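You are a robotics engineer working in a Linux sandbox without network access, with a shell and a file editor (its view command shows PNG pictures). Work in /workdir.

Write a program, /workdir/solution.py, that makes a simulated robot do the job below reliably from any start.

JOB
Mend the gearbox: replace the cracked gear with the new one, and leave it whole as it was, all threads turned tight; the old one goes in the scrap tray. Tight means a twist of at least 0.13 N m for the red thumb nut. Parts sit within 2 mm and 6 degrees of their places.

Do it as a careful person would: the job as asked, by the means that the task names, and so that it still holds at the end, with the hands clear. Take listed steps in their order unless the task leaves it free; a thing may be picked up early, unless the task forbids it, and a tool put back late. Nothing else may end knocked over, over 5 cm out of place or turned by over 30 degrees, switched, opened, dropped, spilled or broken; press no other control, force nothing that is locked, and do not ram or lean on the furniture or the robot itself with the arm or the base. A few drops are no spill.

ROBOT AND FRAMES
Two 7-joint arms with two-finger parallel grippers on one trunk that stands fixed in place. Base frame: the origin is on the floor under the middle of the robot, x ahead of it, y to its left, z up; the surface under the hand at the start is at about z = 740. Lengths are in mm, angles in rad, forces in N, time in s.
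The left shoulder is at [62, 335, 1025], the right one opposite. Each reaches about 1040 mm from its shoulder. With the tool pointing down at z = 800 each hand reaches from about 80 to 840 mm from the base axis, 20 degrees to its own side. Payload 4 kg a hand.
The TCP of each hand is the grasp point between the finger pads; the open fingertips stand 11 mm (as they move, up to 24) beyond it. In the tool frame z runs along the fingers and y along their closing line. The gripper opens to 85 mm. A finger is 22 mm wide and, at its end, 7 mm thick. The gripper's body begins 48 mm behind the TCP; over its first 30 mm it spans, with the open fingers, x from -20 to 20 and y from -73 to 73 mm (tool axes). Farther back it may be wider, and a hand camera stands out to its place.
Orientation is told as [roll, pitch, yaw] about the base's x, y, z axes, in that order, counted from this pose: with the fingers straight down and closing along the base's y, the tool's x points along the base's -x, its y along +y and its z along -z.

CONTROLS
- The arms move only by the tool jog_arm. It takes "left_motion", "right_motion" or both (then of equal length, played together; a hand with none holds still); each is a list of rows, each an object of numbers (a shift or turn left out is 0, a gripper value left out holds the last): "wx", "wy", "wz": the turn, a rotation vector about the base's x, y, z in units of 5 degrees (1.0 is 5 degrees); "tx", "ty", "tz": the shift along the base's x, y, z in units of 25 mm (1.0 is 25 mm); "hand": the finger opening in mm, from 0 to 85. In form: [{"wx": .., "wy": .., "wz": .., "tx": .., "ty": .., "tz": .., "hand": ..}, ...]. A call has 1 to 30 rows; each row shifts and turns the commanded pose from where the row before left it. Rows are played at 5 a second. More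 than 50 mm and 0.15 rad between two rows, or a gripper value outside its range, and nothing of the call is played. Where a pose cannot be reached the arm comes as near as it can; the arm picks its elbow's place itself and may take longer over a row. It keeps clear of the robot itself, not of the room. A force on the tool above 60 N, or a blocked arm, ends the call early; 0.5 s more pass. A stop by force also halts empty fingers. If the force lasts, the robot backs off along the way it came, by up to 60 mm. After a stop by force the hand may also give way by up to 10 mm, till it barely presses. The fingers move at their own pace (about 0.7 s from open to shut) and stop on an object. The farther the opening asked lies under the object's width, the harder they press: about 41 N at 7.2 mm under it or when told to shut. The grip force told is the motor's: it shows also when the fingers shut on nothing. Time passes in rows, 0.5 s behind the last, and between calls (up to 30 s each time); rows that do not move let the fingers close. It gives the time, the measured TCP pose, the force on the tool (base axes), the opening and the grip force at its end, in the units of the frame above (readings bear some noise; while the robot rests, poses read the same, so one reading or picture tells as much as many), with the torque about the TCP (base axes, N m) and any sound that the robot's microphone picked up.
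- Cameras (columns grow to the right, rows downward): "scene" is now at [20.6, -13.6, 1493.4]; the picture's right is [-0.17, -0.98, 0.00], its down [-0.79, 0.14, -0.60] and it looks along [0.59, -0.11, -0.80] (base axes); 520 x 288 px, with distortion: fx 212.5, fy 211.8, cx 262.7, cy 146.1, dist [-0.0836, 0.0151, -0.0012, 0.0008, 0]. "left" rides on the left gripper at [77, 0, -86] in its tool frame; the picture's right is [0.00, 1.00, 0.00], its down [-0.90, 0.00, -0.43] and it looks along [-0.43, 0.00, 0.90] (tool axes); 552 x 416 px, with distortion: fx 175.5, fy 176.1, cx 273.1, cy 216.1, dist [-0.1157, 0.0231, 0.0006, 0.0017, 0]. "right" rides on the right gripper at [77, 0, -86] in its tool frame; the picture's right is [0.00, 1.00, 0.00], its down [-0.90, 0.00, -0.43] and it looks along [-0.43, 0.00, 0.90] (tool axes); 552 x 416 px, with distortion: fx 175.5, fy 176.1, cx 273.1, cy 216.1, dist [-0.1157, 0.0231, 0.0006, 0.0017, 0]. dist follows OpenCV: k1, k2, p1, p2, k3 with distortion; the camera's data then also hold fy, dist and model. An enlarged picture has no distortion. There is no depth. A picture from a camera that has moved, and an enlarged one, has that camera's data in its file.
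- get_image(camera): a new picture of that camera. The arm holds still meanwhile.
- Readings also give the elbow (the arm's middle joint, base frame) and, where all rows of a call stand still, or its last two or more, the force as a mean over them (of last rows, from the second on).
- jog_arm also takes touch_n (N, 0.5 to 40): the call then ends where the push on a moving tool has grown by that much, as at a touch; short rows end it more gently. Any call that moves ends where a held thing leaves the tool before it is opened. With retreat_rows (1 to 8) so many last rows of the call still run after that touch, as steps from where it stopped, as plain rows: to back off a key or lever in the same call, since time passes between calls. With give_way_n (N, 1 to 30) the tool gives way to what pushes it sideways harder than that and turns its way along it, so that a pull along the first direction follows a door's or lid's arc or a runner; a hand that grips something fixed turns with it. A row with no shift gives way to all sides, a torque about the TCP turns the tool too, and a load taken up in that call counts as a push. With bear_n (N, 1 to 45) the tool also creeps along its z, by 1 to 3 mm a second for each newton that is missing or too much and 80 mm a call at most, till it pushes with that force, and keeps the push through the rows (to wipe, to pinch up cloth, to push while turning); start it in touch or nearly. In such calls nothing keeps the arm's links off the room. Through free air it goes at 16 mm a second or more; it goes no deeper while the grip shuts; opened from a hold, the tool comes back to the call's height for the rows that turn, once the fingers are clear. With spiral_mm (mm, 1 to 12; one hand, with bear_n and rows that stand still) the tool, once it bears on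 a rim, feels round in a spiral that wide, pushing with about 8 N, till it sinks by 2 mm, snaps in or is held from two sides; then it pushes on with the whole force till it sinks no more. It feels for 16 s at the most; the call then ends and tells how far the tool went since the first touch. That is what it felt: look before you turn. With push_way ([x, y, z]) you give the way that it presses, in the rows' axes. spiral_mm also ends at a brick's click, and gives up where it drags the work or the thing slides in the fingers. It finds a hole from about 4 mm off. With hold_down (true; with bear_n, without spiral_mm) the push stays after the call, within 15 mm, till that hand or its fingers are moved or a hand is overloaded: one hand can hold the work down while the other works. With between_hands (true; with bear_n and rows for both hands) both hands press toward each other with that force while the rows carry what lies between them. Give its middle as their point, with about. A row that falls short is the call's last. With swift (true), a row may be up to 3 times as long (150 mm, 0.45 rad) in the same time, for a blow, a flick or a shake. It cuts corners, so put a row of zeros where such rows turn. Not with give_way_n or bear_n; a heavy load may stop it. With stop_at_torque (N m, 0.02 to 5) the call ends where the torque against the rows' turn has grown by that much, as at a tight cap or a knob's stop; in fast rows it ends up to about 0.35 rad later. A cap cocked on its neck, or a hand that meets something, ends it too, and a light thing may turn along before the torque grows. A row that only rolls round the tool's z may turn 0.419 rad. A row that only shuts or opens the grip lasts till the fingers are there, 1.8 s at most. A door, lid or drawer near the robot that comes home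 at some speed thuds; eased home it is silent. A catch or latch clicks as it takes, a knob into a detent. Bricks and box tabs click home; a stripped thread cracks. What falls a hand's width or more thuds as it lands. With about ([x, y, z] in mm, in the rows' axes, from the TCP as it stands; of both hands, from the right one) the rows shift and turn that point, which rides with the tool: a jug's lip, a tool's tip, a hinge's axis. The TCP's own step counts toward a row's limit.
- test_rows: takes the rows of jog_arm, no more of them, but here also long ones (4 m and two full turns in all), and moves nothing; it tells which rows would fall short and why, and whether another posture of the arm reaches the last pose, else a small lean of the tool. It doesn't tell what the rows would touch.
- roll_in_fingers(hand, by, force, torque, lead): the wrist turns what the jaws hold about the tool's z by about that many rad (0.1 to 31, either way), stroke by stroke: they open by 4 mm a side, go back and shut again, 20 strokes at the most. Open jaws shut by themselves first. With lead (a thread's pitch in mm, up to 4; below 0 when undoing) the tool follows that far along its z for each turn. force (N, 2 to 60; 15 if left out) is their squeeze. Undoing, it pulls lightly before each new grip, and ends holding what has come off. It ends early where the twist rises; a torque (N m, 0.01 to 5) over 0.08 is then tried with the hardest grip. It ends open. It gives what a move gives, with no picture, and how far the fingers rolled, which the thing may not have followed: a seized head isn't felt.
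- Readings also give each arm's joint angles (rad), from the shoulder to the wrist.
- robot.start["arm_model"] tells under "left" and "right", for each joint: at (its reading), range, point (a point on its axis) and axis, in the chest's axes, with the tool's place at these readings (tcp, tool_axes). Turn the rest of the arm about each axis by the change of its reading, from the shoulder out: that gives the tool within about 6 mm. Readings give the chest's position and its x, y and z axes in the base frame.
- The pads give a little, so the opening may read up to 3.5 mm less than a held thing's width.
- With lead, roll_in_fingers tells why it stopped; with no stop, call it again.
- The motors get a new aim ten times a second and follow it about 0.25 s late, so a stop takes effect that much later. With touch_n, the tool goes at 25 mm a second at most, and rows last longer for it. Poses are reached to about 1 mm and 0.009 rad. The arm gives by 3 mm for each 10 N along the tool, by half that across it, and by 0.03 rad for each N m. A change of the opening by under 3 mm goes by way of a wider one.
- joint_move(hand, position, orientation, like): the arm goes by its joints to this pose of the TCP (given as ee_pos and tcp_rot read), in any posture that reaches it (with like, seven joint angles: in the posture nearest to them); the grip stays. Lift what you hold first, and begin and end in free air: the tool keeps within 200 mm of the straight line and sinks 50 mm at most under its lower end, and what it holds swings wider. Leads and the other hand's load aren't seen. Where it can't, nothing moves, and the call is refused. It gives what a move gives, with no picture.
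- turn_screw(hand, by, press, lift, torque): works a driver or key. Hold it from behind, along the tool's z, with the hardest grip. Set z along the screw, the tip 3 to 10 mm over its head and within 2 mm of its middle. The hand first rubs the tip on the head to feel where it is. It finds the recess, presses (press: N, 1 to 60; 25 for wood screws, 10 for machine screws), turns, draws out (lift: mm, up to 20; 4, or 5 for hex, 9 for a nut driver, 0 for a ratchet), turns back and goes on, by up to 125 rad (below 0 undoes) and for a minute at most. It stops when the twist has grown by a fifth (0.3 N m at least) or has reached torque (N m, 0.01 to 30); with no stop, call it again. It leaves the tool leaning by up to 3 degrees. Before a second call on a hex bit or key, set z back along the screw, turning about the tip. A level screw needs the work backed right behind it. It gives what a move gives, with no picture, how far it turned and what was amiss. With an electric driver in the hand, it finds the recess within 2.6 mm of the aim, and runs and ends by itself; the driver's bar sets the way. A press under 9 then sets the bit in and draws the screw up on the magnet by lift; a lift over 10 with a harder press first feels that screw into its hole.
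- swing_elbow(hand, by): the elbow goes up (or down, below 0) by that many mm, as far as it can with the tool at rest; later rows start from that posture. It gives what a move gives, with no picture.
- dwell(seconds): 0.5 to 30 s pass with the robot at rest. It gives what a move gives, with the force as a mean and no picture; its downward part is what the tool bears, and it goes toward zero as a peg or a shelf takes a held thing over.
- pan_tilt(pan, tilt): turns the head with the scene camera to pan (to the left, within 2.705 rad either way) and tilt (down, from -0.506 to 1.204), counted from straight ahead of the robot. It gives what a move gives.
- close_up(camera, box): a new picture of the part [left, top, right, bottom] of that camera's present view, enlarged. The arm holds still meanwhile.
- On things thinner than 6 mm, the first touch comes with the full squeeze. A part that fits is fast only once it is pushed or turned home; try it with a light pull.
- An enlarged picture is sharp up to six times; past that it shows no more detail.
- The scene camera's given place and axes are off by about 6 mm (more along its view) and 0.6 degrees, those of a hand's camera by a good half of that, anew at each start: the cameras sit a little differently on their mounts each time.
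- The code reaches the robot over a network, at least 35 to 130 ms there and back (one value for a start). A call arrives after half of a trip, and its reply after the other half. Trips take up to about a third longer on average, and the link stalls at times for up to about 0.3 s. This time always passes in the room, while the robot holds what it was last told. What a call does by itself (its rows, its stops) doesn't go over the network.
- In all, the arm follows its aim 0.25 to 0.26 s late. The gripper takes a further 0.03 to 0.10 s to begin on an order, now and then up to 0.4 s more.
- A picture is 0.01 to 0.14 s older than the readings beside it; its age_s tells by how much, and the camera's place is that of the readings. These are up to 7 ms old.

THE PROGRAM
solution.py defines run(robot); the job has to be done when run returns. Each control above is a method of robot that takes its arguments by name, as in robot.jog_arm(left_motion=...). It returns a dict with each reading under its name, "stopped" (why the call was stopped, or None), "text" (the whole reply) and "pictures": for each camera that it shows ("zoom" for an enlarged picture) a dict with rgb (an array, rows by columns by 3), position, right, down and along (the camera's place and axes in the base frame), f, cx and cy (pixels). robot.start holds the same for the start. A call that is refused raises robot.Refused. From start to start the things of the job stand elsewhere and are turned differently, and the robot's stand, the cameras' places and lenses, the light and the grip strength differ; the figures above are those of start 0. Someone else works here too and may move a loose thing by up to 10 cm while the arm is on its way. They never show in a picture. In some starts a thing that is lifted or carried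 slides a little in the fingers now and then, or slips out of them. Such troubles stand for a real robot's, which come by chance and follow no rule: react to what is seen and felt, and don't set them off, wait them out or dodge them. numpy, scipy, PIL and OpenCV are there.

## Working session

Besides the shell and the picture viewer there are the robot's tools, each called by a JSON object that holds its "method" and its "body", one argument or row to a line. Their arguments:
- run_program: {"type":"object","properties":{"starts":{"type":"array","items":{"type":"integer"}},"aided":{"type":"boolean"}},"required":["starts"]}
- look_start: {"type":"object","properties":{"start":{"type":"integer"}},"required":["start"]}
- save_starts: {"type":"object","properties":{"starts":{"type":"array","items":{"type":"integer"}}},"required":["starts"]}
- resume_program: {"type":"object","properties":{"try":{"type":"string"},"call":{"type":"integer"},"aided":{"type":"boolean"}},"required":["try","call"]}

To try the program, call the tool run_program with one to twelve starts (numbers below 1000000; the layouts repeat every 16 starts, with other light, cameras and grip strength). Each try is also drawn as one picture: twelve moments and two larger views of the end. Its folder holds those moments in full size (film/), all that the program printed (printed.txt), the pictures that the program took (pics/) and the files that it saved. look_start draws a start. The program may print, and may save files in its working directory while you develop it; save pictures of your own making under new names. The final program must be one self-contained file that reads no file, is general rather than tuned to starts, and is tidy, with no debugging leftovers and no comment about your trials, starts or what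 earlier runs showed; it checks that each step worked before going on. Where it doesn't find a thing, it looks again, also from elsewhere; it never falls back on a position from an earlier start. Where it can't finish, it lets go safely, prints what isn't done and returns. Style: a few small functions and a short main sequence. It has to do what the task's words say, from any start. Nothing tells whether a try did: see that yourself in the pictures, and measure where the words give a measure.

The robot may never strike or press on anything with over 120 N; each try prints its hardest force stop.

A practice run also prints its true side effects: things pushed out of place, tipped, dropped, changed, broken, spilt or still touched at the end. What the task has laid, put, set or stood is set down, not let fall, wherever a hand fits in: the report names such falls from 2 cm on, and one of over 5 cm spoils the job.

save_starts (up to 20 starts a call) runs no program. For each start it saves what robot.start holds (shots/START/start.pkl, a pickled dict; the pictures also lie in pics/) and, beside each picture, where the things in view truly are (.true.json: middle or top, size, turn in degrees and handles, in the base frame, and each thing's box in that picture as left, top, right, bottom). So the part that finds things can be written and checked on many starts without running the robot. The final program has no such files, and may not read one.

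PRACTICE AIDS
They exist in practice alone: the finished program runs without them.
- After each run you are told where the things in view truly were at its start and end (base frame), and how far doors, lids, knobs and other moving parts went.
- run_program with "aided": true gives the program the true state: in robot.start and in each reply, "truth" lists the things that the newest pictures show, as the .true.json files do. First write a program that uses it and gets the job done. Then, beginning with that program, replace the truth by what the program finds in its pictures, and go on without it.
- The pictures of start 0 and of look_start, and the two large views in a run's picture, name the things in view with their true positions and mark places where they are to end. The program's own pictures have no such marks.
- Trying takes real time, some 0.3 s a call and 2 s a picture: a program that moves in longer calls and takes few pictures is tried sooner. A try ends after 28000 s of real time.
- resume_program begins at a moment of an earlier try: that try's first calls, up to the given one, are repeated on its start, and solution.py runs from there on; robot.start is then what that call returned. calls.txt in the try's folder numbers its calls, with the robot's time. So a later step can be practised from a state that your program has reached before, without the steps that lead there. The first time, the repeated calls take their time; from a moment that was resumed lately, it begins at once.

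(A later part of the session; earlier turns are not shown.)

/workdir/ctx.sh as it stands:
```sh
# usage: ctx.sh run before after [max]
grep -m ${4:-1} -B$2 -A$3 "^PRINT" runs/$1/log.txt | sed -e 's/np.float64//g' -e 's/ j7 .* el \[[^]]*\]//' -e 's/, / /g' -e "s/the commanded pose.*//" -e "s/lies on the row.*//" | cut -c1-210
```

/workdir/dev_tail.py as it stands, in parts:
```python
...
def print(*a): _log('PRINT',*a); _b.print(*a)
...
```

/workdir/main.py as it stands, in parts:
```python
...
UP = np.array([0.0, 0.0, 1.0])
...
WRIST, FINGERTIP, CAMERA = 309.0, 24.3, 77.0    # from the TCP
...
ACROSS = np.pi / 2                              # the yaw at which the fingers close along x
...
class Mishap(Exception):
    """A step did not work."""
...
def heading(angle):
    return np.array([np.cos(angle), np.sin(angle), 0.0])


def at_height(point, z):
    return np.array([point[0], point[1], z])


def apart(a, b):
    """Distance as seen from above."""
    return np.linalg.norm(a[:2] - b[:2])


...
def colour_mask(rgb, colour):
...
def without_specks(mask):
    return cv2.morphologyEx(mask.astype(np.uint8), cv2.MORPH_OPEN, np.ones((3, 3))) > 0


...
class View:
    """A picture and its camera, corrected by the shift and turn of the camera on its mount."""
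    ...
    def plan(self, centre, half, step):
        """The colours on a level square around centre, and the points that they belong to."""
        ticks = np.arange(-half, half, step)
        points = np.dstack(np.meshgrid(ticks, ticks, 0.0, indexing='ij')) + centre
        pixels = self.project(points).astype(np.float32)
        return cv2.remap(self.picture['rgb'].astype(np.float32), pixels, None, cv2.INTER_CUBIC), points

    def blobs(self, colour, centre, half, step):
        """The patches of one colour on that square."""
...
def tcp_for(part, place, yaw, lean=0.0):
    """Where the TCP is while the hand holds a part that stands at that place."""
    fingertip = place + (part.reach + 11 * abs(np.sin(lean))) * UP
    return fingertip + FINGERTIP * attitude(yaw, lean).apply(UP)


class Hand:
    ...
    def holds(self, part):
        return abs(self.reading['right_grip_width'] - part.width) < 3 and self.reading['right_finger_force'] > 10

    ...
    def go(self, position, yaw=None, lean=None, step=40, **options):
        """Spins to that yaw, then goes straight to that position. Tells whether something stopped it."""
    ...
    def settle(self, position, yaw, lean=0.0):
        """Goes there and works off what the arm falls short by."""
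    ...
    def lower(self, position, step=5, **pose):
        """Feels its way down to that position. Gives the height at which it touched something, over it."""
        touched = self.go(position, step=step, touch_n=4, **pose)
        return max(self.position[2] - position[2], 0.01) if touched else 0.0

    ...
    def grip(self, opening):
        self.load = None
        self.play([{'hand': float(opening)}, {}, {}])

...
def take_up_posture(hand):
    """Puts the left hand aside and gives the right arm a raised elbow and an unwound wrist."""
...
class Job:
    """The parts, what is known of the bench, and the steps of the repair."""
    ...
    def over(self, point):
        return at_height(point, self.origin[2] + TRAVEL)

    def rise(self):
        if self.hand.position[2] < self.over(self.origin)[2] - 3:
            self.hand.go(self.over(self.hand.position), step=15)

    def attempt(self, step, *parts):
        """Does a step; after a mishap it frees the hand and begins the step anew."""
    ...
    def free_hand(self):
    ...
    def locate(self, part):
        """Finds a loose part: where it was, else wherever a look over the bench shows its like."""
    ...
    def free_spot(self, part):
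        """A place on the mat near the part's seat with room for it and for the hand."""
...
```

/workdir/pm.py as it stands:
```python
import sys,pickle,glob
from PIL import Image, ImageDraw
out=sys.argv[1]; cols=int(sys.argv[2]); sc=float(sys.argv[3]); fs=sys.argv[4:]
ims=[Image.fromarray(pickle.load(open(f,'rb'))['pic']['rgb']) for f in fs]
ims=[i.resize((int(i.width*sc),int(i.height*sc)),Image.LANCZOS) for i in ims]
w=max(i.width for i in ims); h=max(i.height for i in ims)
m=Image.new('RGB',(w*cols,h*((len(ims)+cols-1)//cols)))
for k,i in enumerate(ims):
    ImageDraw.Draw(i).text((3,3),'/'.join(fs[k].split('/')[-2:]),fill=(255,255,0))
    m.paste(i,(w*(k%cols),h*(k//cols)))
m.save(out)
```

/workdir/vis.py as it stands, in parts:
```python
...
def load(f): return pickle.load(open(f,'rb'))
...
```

View /workdir/m1.png

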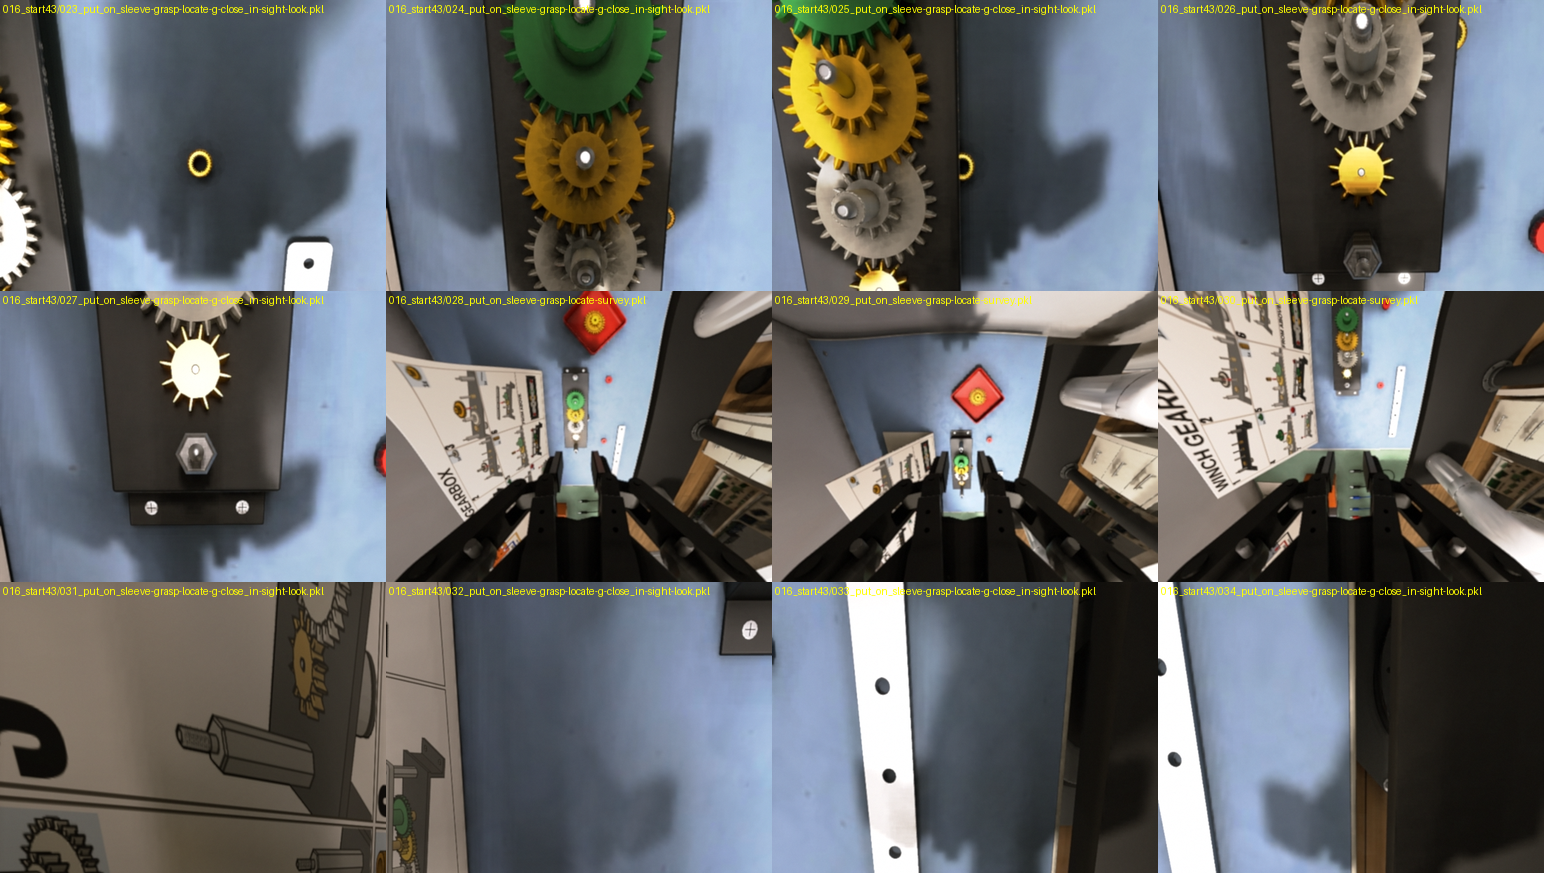

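```bash
cd /workdir && cat > an.py <<'E'
import re,sys,glob,ast
import numpy as np
def parse(run):
    out=[]
    for l in open(run+'/log.txt'):
        m=re.match(r"(\d+) (\S+) ([\d.]+) (\[.*?\]) (\[.*?\]) F (\[.*?\]) Mz (\S+) w (\S+) (\S+) j7 (\S+) el (\[.*?\]) ?(.*)",l)
        if m: out.append(dict(n=int(m[1]),st=m[2],t=float(m[3]),p=np.array(eval(m[4])),r=eval(m[5]),F=eval(m[6]),Mz=float(m[7]),w=float(m[8]),f=float(m[9]),j7=float(m[10]),el=eval(m[11]),x=m[12]))
        elif l.startswith('PRINT'): out.append(dict(st='PRINT',x=l[6:].strip()))
    return out
if __name__=='__main__':
  for run in sorted(glob.glob('runs/'+sys.argv[1]+'*')):
    L=parse(run); s=run.split('start')[1]; line=[]
    # width changes while carrying
    for a,b in zip(L,L[1:]):
        if 'w' in a and 'w' in b and a['f']>20 and a['w']>5 and not any(k in b['st'] for k in('unscrew','screw_on','grip','slide_on')) and abs(a['w']-b['w'])>.15:
            line.append('%d %s %.1f>%.1f'%(b['n'],b['st'].split('>')[0]+'/'+b['st'].split('>')[-2 if '>' in b['st'] else 0],a['w'],b['w']))
    print(s,'W',line)
    seq={}
    for a in L:
        if 'slide_on' in a['st'] and 'settle' not in a['st']:
            seq.setdefault(a['st'].split('>')[0][7:],[]).append(('S' if 'first touch' in a['x'] else 'R' if 'lower' not in a['st'] else '')+'%.1f'%(a['p'][2]))
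    print('   ',{k:' '.join(v) for k,v in seq.items()})
    print('    nut touch',[a['p'][2].item() for a in L if 'start_thread>lower' in a['st']],'tugF',[a['F'][2] for a in L if a['st'].endswith('start_thread>tug') and a['p'][2]>862],'rolls',' '.join(re.search(r'rolled: ([\d.-]+)',a['x'])[1][:4]+('*' if 'rose to the torque' in a['x'] else '') for a in L if 'rolled' in a['x']))
E
python3 an.py 016
```

```text
32 W []
    {'new': '861.3 S818.1 818.1', 'green': '828.7', 'sleeve': '830.4', 'bar': '848.3'}
    nut touch [862.4, 862.3] tugF [-1.93, 6.3] rolls 2.00 1.25* 0.0* 2.00 1.81* 0.01*
33 W ['295 put_on:thumb/put_on:thumb 19.1>18.2']
    {'new': '836.3 R824.3 818.5', 'green': '863.8 S830.2 830.1', 'sleeve': '830.6', 'bar': '848.2'}
    nut touch [861.0, 862.7] tugF [-3.95, 3.6] rolls 2.00 1.20* 0.01* 2.00 1.08* 0.66*
34 W ['179 take_off:sleeve/set_down 12.0>11.0']
    {'new': '819.2', 'green': '830.6', 'sleeve': '830.8', 'bar': '848.4'}
    nut touch [859.5, 862.4] tugF [-3.72, 2.9] rolls 2.00 1.44* 0.03* 2.00 1.79* 0.19*
35 W ['151 take_off:thumb/lower 18.1>0.0']
    {'new': '828.4 R819.6 819.6', 'green': '863.6 S837.2 837.2 R830.0 830.0', 'sleeve': '830.4', 'bar': '848.2'}
    nut touch [862.2, 862.7] tugF [-3.72, 2.3] rolls 1.46* 0.01* 2.00 1.13* 0.03*
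36 W ['257 put_on:green/put_on:green 19.8>19.5']
    {'new': '817.7', 'green': '829.0', 'sleeve': '832.6 R830.7 830.7', 'bar': '847.7'}
    nut touch [861.5, 862.4] tugF [-4.41, 2.2] rolls 2.00 1.13* 0.01* 2.00 1.08* 0.01*
37 W ['146 take_off:thumb/set_down 18.5>18.0']
    {'new': '861.5 S817.9 817.9', 'green': '837.6 R830.1 830.1', 'sleeve': '830.6', 'bar': '848.7'}
    nut touch [860.9, 861.6] tugF [] rolls 2.00 1.25* 0.01* 2.00 0.82* 0.0*
38 W ['224 put_on:new/put_on:new 27.3>26.8', '270 put_on:green/rise 20.1>19.6', '271 put_on:green/put_on:green 19.6>19.2']
    {'new': '859.7 S816.0 816.0 817.7', 'green': '837.9 R829.8 829.8', 'sleeve': '830.2', 'bar': '848.6'}
    nut touch [861.7, 861.9] tugF [] rolls 2.00 1.44* 0.03* 2.00 1.44* 0.38*
39 W ['178 take_off:sleeve/rise 12.1>0.1']
    {'new': '863.2 S819.3 819.3', 'green': '830.7', 'sleeve': '830.8', 'bar': '849.3'}
    nut touch [861.0, 862.2] tugF [] rolls 2.00 1.44* 0.03* 2.00 1.13* 0.36*
40 W ['569 put_on:sleeve/put_on:sleeve 12.2>11.3']
    {'new': '828.6 R819.5 819.6', 'green': '838.0 R830.5 830.5', 'sleeve': '855.3 S830.3 830.3', 'bar': '849.2'}
    nut touch [] tugF [] rolls 
41 W []
    {'new': '817.7', 'green': '836.9 R829.3 829.3', 'sleeve': '830.1', 'bar': '857.6 S846.5 846.5'}
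    nut touch [862.0, 864.0] tugF [] rolls 2.00 1.44* 1.04* 2.00 1.13* 0.03*
42 W []
    {'new': '861.9 S819.1 819.1', 'green': '863.6 S837.2 837.2 R830.1 830.1', 'sleeve': '855.9 S830.5 830.5', 'bar': '847.5'}
    nut touch [863.7, 863.2, 863.2, 863.0, 862.1] tugF [0.33, 0.03, 0.12, -4.48, 2.3] rolls 2.00 1.46* 0.03* 2.00 1.1* 0.03*
43 W ['267 put_on:sleeve/put_on:sleeve 12.0>0.0']
    {'new': '831.7 R822.3 818.2', 'green': '829.4'}
    nut touch [] tugF [] rolls 
```

```bash
cd /workdir && grep -n "PRINT" runs/016_start40/log.txt | head -20; awk '/put_on:thumb/{f=1} f' runs/016_start40/log.txt | head -34 | sed -e 's/np.float64//g' -e 's/ j7 .* el \[[^]]*\]//' -e 's/, / /g' | cut -c1-180; grep "close_in ('sleeve" runs/016_start40/log.txt | uniq -c; ls runs/016_start40/*sleeve*pkl | head -3;  ls runs/016_start39/*scrap*pkl | head -3; grep "close_in ('scrap" runs/016_start39/log.txt | uniq -c
```

```text
349:PRINT the sleeve is not in sight
419:PRINT the sleeve is not in sight
486:PRINT the sleeve is not in sight
556:PRINT the sleeve is not in sight
632:PRINT the sleeve is not in sight
691:PRINT the fingers missed the thumb nut
718:PRINT the hand does not get to its place
751:PRINT the hand does not get to its place
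784:PRINT the hand does not get to its place
817:PRINT the hand does not get to its place
850:PRINT the hand does not get to its place
853:PRINT Stopped: the hand does not get to its place. Not done:
854:PRINT   put on thumb nut
855:PRINT   put on thumb nut
600 put_on:thumb>grasp>locate>g>close_in>sight>go 932.3 [331.8 -21.3 890.6] [-0.004 0.003 1.573] F [-0.6 -0.4 0.1] Mz 0.01 w 36.4 0.0 
601 PIC 167_put_on_thumb-grasp-locate-g-close_in-sight-look.pkl [216 67 324 182]
  # close_in ('thumb nut' True [333.9 -100.5 740.4] 1.571)
  # posture [1.57 0.0]
602 put_on:thumb>grasp>go 936.5 [336.0 -101.5 889.2] [-0.004 0.002 1.573] F [0.7 0.8 0.5] Mz 0.0 w 36.4 0.1 
603 put_on:thumb>grasp>grip 937.8 [336.0 -101.4 889.2] [0.004 -0.005 1.573] F [0.1 0.21 0.0] Mz 0.02 w 32.4 0.0 
604 put_on:thumb>grasp>lower>go 943.6 [333.4 -102.2 766.8] [0.0 0.0 1.567] F [0.1 0.1 -0.7] Mz -0.01 w 32.4 0.0 
605 put_on:thumb>grasp>settle>go 944.6 [334.3 -100.1 767.8] [0.0 0.0 1.567] F [0.0 -0.5 0.7] Mz 0.03 w 32.4 0.0 
606 put_on:thumb>grasp>settle 945.7 [334.2 -100.1 767.7] [0.0 0.0 1.567] F [-0.1 -0.4 -0.8] Mz 0.03 w 32.4 0.0 
607 put_on:thumb>grasp>settle 946.7 [333.4 -101.0 766.8] [0.0 0.0 1.567] F [0.3 -0.1 -0.7] Mz 0.0 w 32.4 0.0 
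608 put_on:thumb>grasp>settle 947.8 [333.4 -100.9 766.8] [0.0 0.0 1.567] F [-0.5 0.4 -0.4] Mz 0.01 w 32.4 0.1 
609 put_on:thumb>grasp>settle 948.8 [334.4 -100.0 767.8] [0.0 0.0 1.567] F [0.1 -0.1 0.8] Mz -0.01 w 32.4 0.2 
610 put_on:thumb>grasp>grip 950.4 [334.4 -100.0 767.8] [0.0 0.0 1.567] F [0.11 0.04 0.03] Mz 0.0 w 0.2 40.4 
PRINT the fingers missed the thumb nut
611 free_hand>grip 952.1 [334.4 -100.0 767.8] [0.0 0.0 1.567] F [-0.04 0.18 0.04] Mz 0.03 w 30.1 0.0 
612 free_hand>rise>go 954.7 [334.2 -100.2 891.1] [0.0 0.0 1.567] F [0.0 -1.2 -0.1] Mz 0.01 w 30.1 0.0 
613 put_on:thumb>grasp>locate>g>close_in>sight>go 956.1 [334.1 -25.1 888.6] [-0.002 0.004 1.574] F [0.5 -0.4 0.1] Mz -0.06 w 30.1 0.1 
614 PIC 168_put_on_thumb-grasp-locate-g-close_in-sight-look.pkl [218 70 326 185]
  # close_in ('thumb nut' False [333.9 -100.5 740.4] 1.571)
615 put_on:thumb>grasp>locate>survey>go 958.3 [430.9 -68.1 1061.0] [-0.002 0.002 1.574] F [0.5 -0.2 0.1] Mz -0.04 w 30.1 0.0 
616 PIC 169_put_on_thumb-grasp-locate-survey.pkl None
617 put_on:thumb>grasp>locate>survey>go 960.5 [431.2 -269.5 1060.6] [0.0 -0.009 1.569] F [-0.7 0.1 -0.5] Mz 0.01 w 30.1 0.0 
618 PIC 170_put_on_thumb-grasp-locate-survey.pkl None
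619 put_on:thumb>grasp>locate>survey>go 963.6 [428.7 111.1 1060.0] [-0.002 0.002 1.568] F [0.2 0.3 0.3] Mz 0.0 w 30.1 0.1 
620 PIC 171_put_on_thumb-grasp-locate-survey.pkl None
621 put_on:thumb>grasp>locate>g>close_in>sight>go 967.2 [614.4 76.7 976.0] [-0.002 0.002 1.568] F [0.7 0.3 -0.9] Mz -0.02 w 30.1 0.0 ['right hand out of reach approached as far as 
622 PIC 172_put_on_thumb-grasp-locate-g-close_in-sight-look.pkl [114 72 187 157]
623 put_on:thumb>grasp>locate>g>close_in>sight>go 969.8 [621.3 74.1 970.9] [-0.007 -0.002 1.569] F [0.1 -0.2 -0.5] Mz -0.01 w 30.1 0.1 ['right hand out of reach approached as far a
624 PIC 173_put_on_thumb-grasp-locate-g-close_in-sight-look.pkl [133 74 207 160]
  # close_in ('thumb nut' True [787.8 -25.3 740.4] 1.571)
  # posture [1.57 0.0]
625 put_on:thumb>grasp>go 971.4 [630.1 67.9 965.2] [-0.012 -0.003 1.568] F [0.8 0.1 -0.4] Mz 0.0 w 30.1 0.0 ['right hand out of reach approached as far as the arm can: row 1 (row 1
626 put_on:thumb>grasp>grip 972.7 [630.1 67.9 965.2] [-0.012 -0.003 1.568] F [-0.24 0.1 -0.22] Mz -0.02 w 32.6 0.1 
627 put_on:thumb>grasp>lower>go 975.8 [658.5 50.5 929.2] [-0.018 -0.005 1.568] F [0.0 -0.5 0.2] Mz 0.0 w 32.6 0.1 ['right hand out of reach approached as far as the arm can: row 11
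     55   # close_in ('sleeve', False, [334.2, 40.5, 740.4], 1.571)
      1   # close_in ('sleeve', True, [335.1, 40.9, 740.4], 1.571)
runs/016_start40/023_put_on_sleeve-grasp-locate-g-close_in-sight-look.pkl
runs/016_start40/024_put_on_sleeve-grasp-locate-survey.pkl
runs/016_start40/025_put_on_sleeve-grasp-locate-survey.pkl
runs/016_start39/015_scrap_cracked-locate-g-close_in-sight-look.pkl
runs/016_start39/016_scrap_cracked-locate-survey.pkl
runs/016_start39/017_scrap_cracked-locate-survey.pkl
      4   # close_in ('scrap tray', False, [380.1, -124.2, 740.5], 1.571)
      1   # close_in ('scrap tray', True, [379.3, -122.9, 740.5], 1.571)
      4   # close_in ('scrap tray', False, [379.3, -122.9, 740.5], 1.571)
      1   # close_in ('scrap tray', True, [379.6, -123.0, 740.5], 1.571)
      1   # close_in ('scrap tray', False, [379.6, -123.0, 740.5], 1.571)
      1   # close_in ('scrap tray', True, [379.5, -123.0, 740.5], 1.571)
```

```bash
cd /workdir && python3 pm.py m1.png 4 0.7 runs/016_start40/{023,024,167,168,169,170,171,173}*pkl runs/016_start39/{015,016}*pkl $(ls runs/016_start39/*scrap*sight*pkl | sed -n '2p;5p')
```

```text
(no output)
```

View /workdir/m1.png

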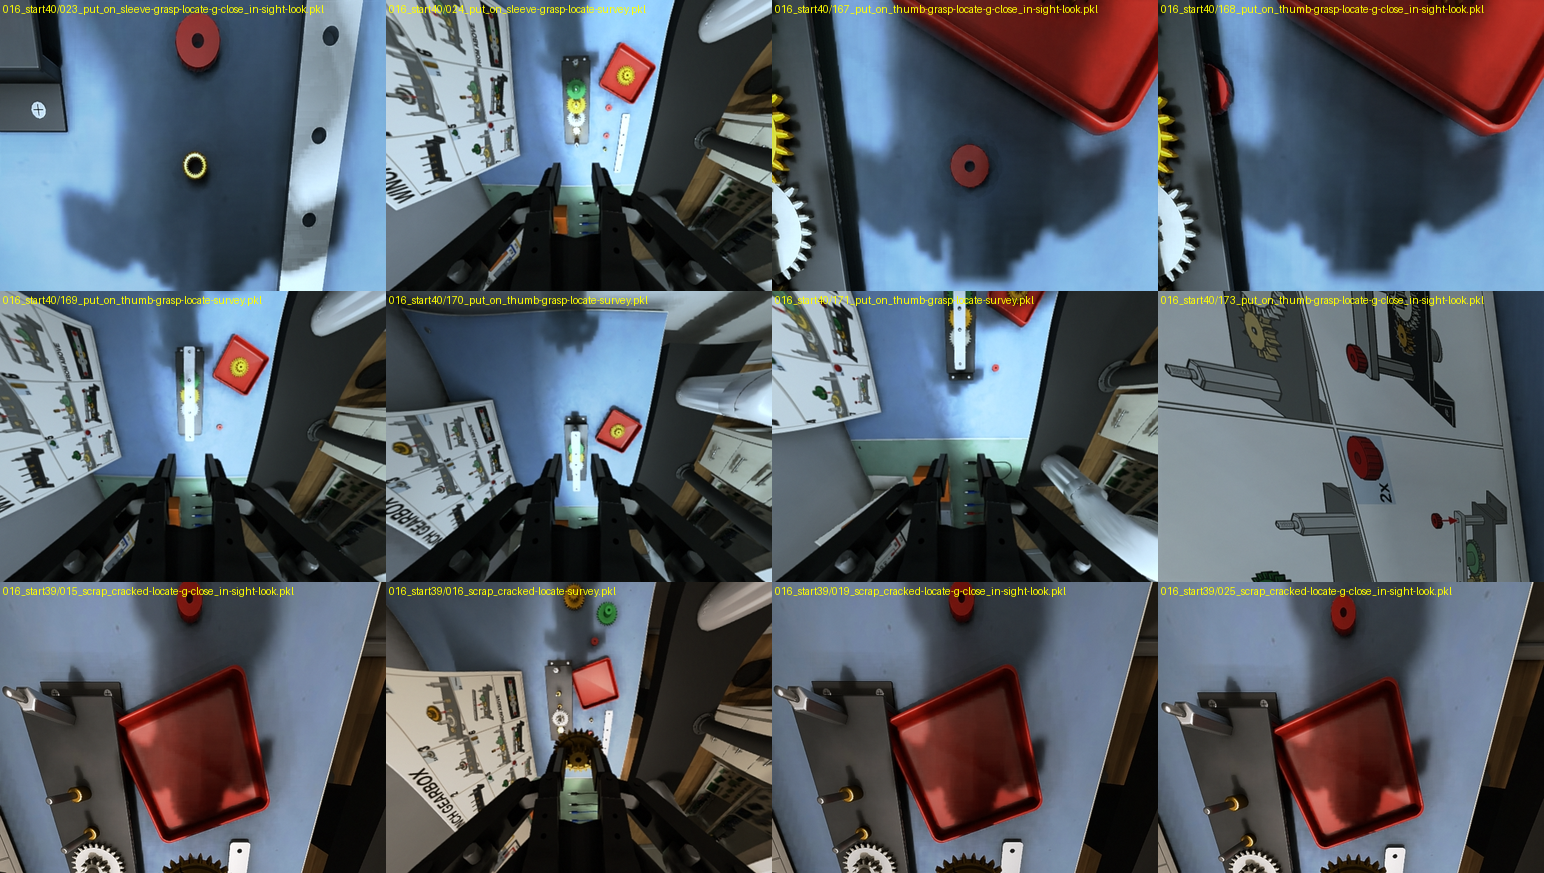

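```bash
cd /workdir && cat > t9.py <<'E'
import glob,sys,re
from main import *
from vis import load
from PIL import Image
np.set_printoptions(precision=1,suppress=True,linewidth=220)
def show(files,colour,rim,half,step,out):
    ims=[]
    for f in files:
        d=load(f); v=View(d['pic'],d['mount']); p=np.array(d['r']['right_ee_pos'])
        top=at_height(p-CAMERA*heading(ACROSS),d['origin'][2]+rim)
        rgb,_=v.plan(top,half,step); m=colour_mask(rgb,colour); w=without_specks(m)
        ims.append(np.vstack([np.clip(rgb,0,255),np.dstack([m*255,w*255,w*255])]).astype(np.uint8))
        print(f[5:22],[(b.length.round(1).item(),b.breadth.round(1).item(),apart(b.centre,top).round(1).item()) for b in v.blobs(colour,top,half,step)])
    Image.fromarray(np.hstack(ims)).save(out)
if __name__=='__main__':
    show([sorted(glob.glob(r+'/*put_on_sleeve*sight*'))[0] for r in sorted(glob.glob('runs/016*'))],'yellow',19,18,.3,'m1.png')
    show([sorted(glob.glob(r+'/*scrap*sight*'))[0] for r in sorted(glob.glob('runs/016*'))],'red',28,110,1.8,'m2.png')
E
python3 t9.py; python3 -c "
from PIL import Image
a,b=Image.open('m1.png'),Image.open('m2.png'); m=Image.new('RGB',(max(a.width,b.width),a.height+b.height)); m.paste(a,(0,0)); m.paste(b,(0,a.height)); m.save('m1.png')"
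```

```text
Traceback (most recent call last):
  File "/workdir/t9.py", line 16, in <module>
    show([sorted(glob.glob(r+'/*put_on_sleeve*sight*'))[0] for r in sorted(glob.glob('runs/016*'))],'yellow',19,18,.3,'m1.png')
    ~~~~^^^^^^^^^^^^^^^^^^^^^^^^^^^^^^^^^^^^^^^^^^^^^^^^^^^^^^^^^^^^^^^^^^^^^^^^^^^^^^^^^^^^^^^^^^^^^^^^^^^^^^^^^^^^^^^^^^^^^^^
  File "/workdir/t9.py", line 13, in show
    print(f[5:22],[(b.length.round(1).item(),b.breadth.round(1).item(),apart(b.centre,top).round(1).item()) for b in v.blobs(colour,top,half,step)])
                    ^^^^^^^^^^^^^^
AttributeError: 'float' object has no attribute 'round'
```

View /workdir/m1.png

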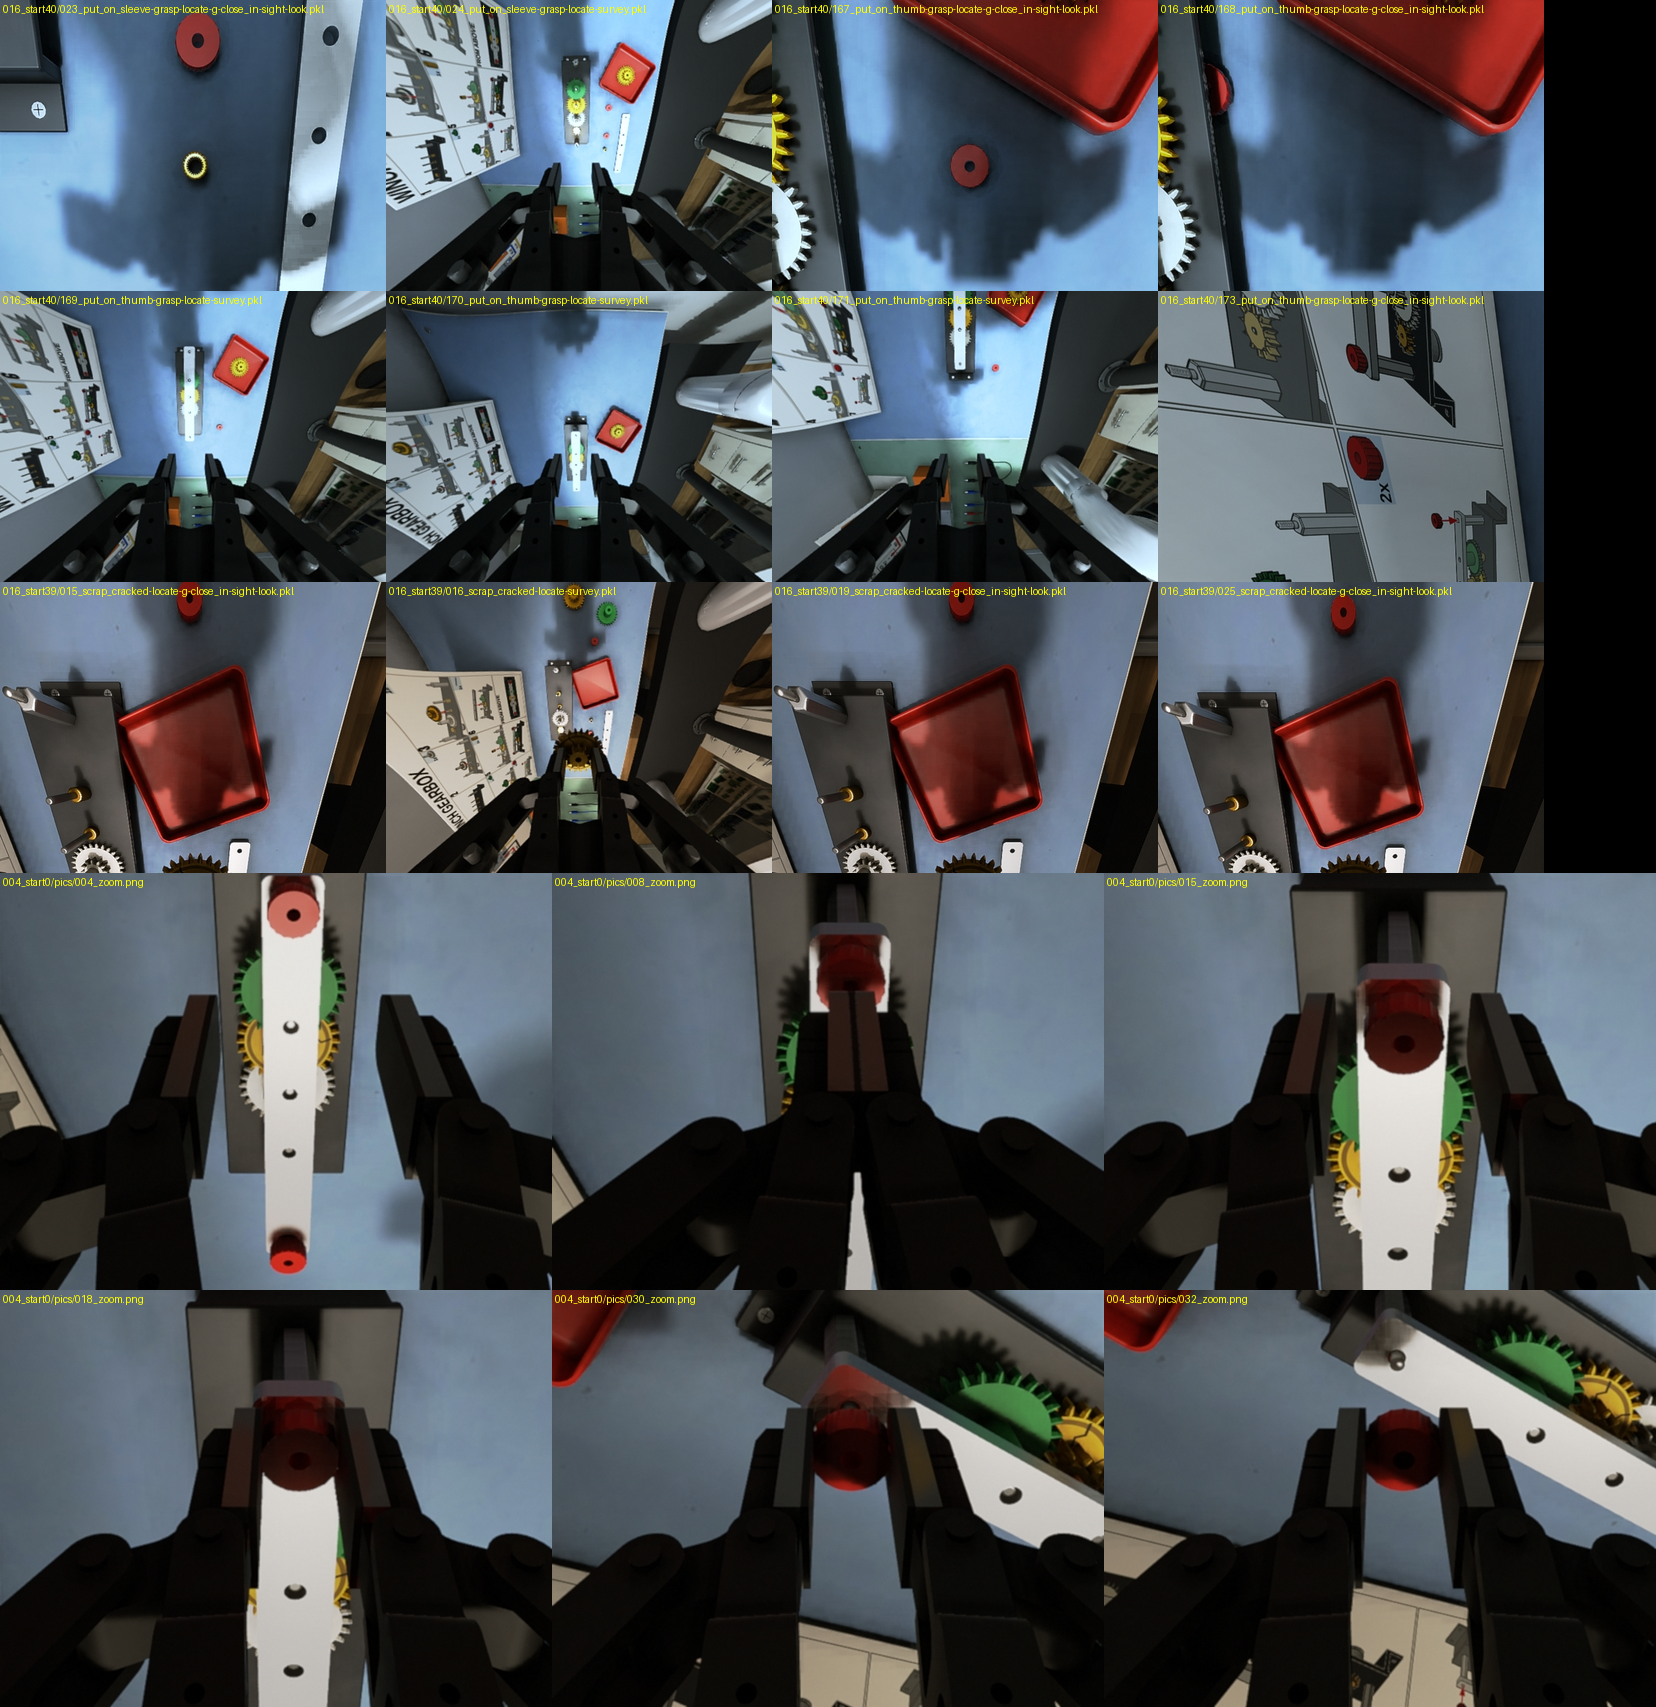

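```bash
cd /workdir && sed -i 's/(b.length.round(1).item(),b.breadth.round(1).item(),apart(b.centre,top).round(1).item())/(round(b.length,1),round(b.breadth,1),round(float(apart(b.centre,top)),1))/' t9.py && cat >> t9.py <<'E'
    a,b=Image.open('m1.png'),Image.open('m2.png'); m=Image.new('RGB',(max(a.width,b.width),a.height+b.height)); m.paste(a,(0,0)); m.paste(b,(0,a.height)); m.save('m3.png')
E
python3 t9.py
```

```text
016_start32/020_p [(12.6, 12.3, 1.5)]
016_start33/020_p [(12.3, 12.3, 0.5)]
016_start34/021_p [(12.3, 12.3, 0.8)]
016_start35/024_p [(12.3, 12.3, 2.7)]
016_start36/021_p [(12.3, 12.3, 1.4)]
016_start37/020_p [(12.6, 12.3, 3.5)]
016_start38/021_p [(12.3, 12.3, 1.5)]
016_start39/052_p [(12.3, 12.3, 2.5)]
016_start40/023_p [(12.0, 8.3, 0.5)]
016_start41/020_p [(12.3, 12.0, 1.1)]
016_start42/020_p [(12.3, 12.3, 1.7)]
016_start43/023_p [(12.6, 12.6, 1.8)]
016_start32/015_s [(122.6, 122.1, 2.8)]
016_start33/015_s [(18.0, 10.8, 115.2), (122.8, 122.8, 2.7)]
016_start34/016_s [(122.2, 121.5, 3.9)]
016_start35/018_s [(122.1, 121.1, 19.0)]
016_start36/015_s [(16.2, 9.0, 108.9), (122.2, 121.8, 1.2)]
016_start37/015_s [(124.3, 122.7, 1.1), (19.8, 19.8, 135.9)]
016_start38/015_s [(19.8, 18.0, 106.7), (122.6, 122.0, 1.9)]
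016_start39/015_s [(18.0, 16.2, 103.6), (126.1, 125.6, 1.9)]
016_start40/018_s [(121.7, 120.9, 2.2)]
016_start41/015_s [(122.2, 122.2, 1.7), (18.0, 9.0, 139.8)]
016_start42/015_s [(19.8, 19.8, 114.3), (122.2, 121.9, 1.5)]
016_start43/018_s [(122.3, 122.2, 5.0)]
```

View /workdir/m3.png

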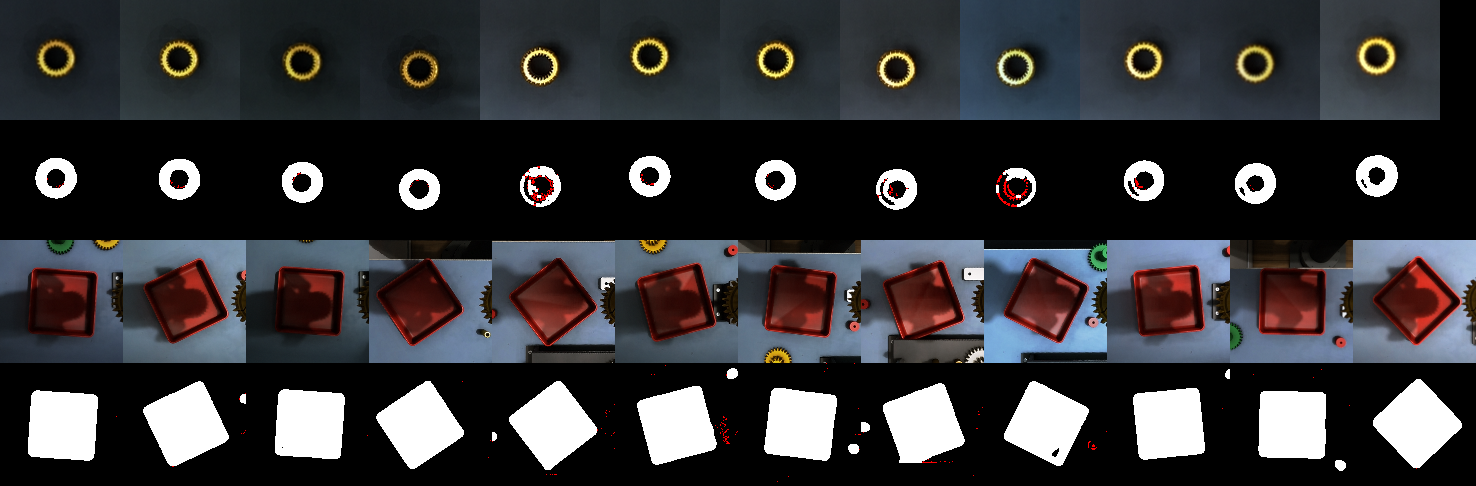

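```bash
cd /workdir && cat > exp_sleeve_tail.py <<'E'

import builtins as _b, pickle as _pk
_L=open('log.txt','w',buffering=1)
def P(*a): _b.print(*a,file=_L)
_n=[0]
def save(h,tag,r):
    _n[0]+=1
    _pk.dump(dict(pic=list(r['pictures'].values())[0],truth=r.get('truth'),mount=h.mount,origin=J.origin,yaw=J.yaw,r={a:v for a,v in h.reading.items() if a not in('pictures','truth','arm_model')}),open('%03d_%s.pkl'%(_n[0],tag),'wb'))
def T(h,tag,box=(235,215,311,285)):
    r=h.robot.close_up(camera='right',box=list(box)); save(h,tag,r)
    t=[t for t in r['truth'] if 'sleeve' in t['name']]
    P(' ',tag,h.reading['t'],'w',h.reading['right_grip_width'],h.reading['right_finger_force'],[((np.array(x['centre'])-h.position).round(1).tolist(),x['yaw'],x['tilt']) for x in t])
    return t
def run(robot):
    global J
    J=job=Job(robot); h=job.hand
    take_up_posture(h); job.attempt(job.find_gearbox)
    # side views of the gearbox
    h.go(job.over(job.origin+[-120,0,0]),0.6,0); h.go(job.over(job.origin+[-120,0,0]),0.3,0)
    for p in (*job.nuts,job.bar,job.sleeve): job.attempt(job.take_off,p)
    s=job.sleeve; a=s.place; b=job.free_spot(job.green); spots=[b,a]
    for i in range(20):
        try:
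            job.locate(s)
            tcp=tcp_for(s,s.place,ACROSS); h.go(job.over(tcp),ACROSS,0); h.grip(26)
            h.go(tcp+15*UP); h.settle(tcp,ACROSS); h.grip(0 if i%2==0 else 9)
            if not h.holds(s): raise Mishap('missed')
            P('carry',i); T(h,'held'); h.load=s
            job.rise(); h.go(job.over(spots[i%2]),ACROSS,0); T(h,'carried')
            tcp=tcp_for(s,spots[i%2],ACROSS)
            h.lower(tcp+12*UP); T(h,'lowered'); h.lower(tcp-6*UP,step=3); h.grip(26); s.place=spots[i%2]; job.rise()
        except Mishap as m:
            P('MISHAP',i,m,h.position); job.free_hand()
            h.go(job.over(s.place+77*heading(ACROSS)),ACROSS,0); t=T(h,'lost',(150,20,400,230))
            if not t or t[0]['tilt']>20: break
            s.place=at_height(t[0]['centre'],job.origin[2])
E
cat main.py exp_sleeve_tail.py > solution.py
```

```text
(no output)
```

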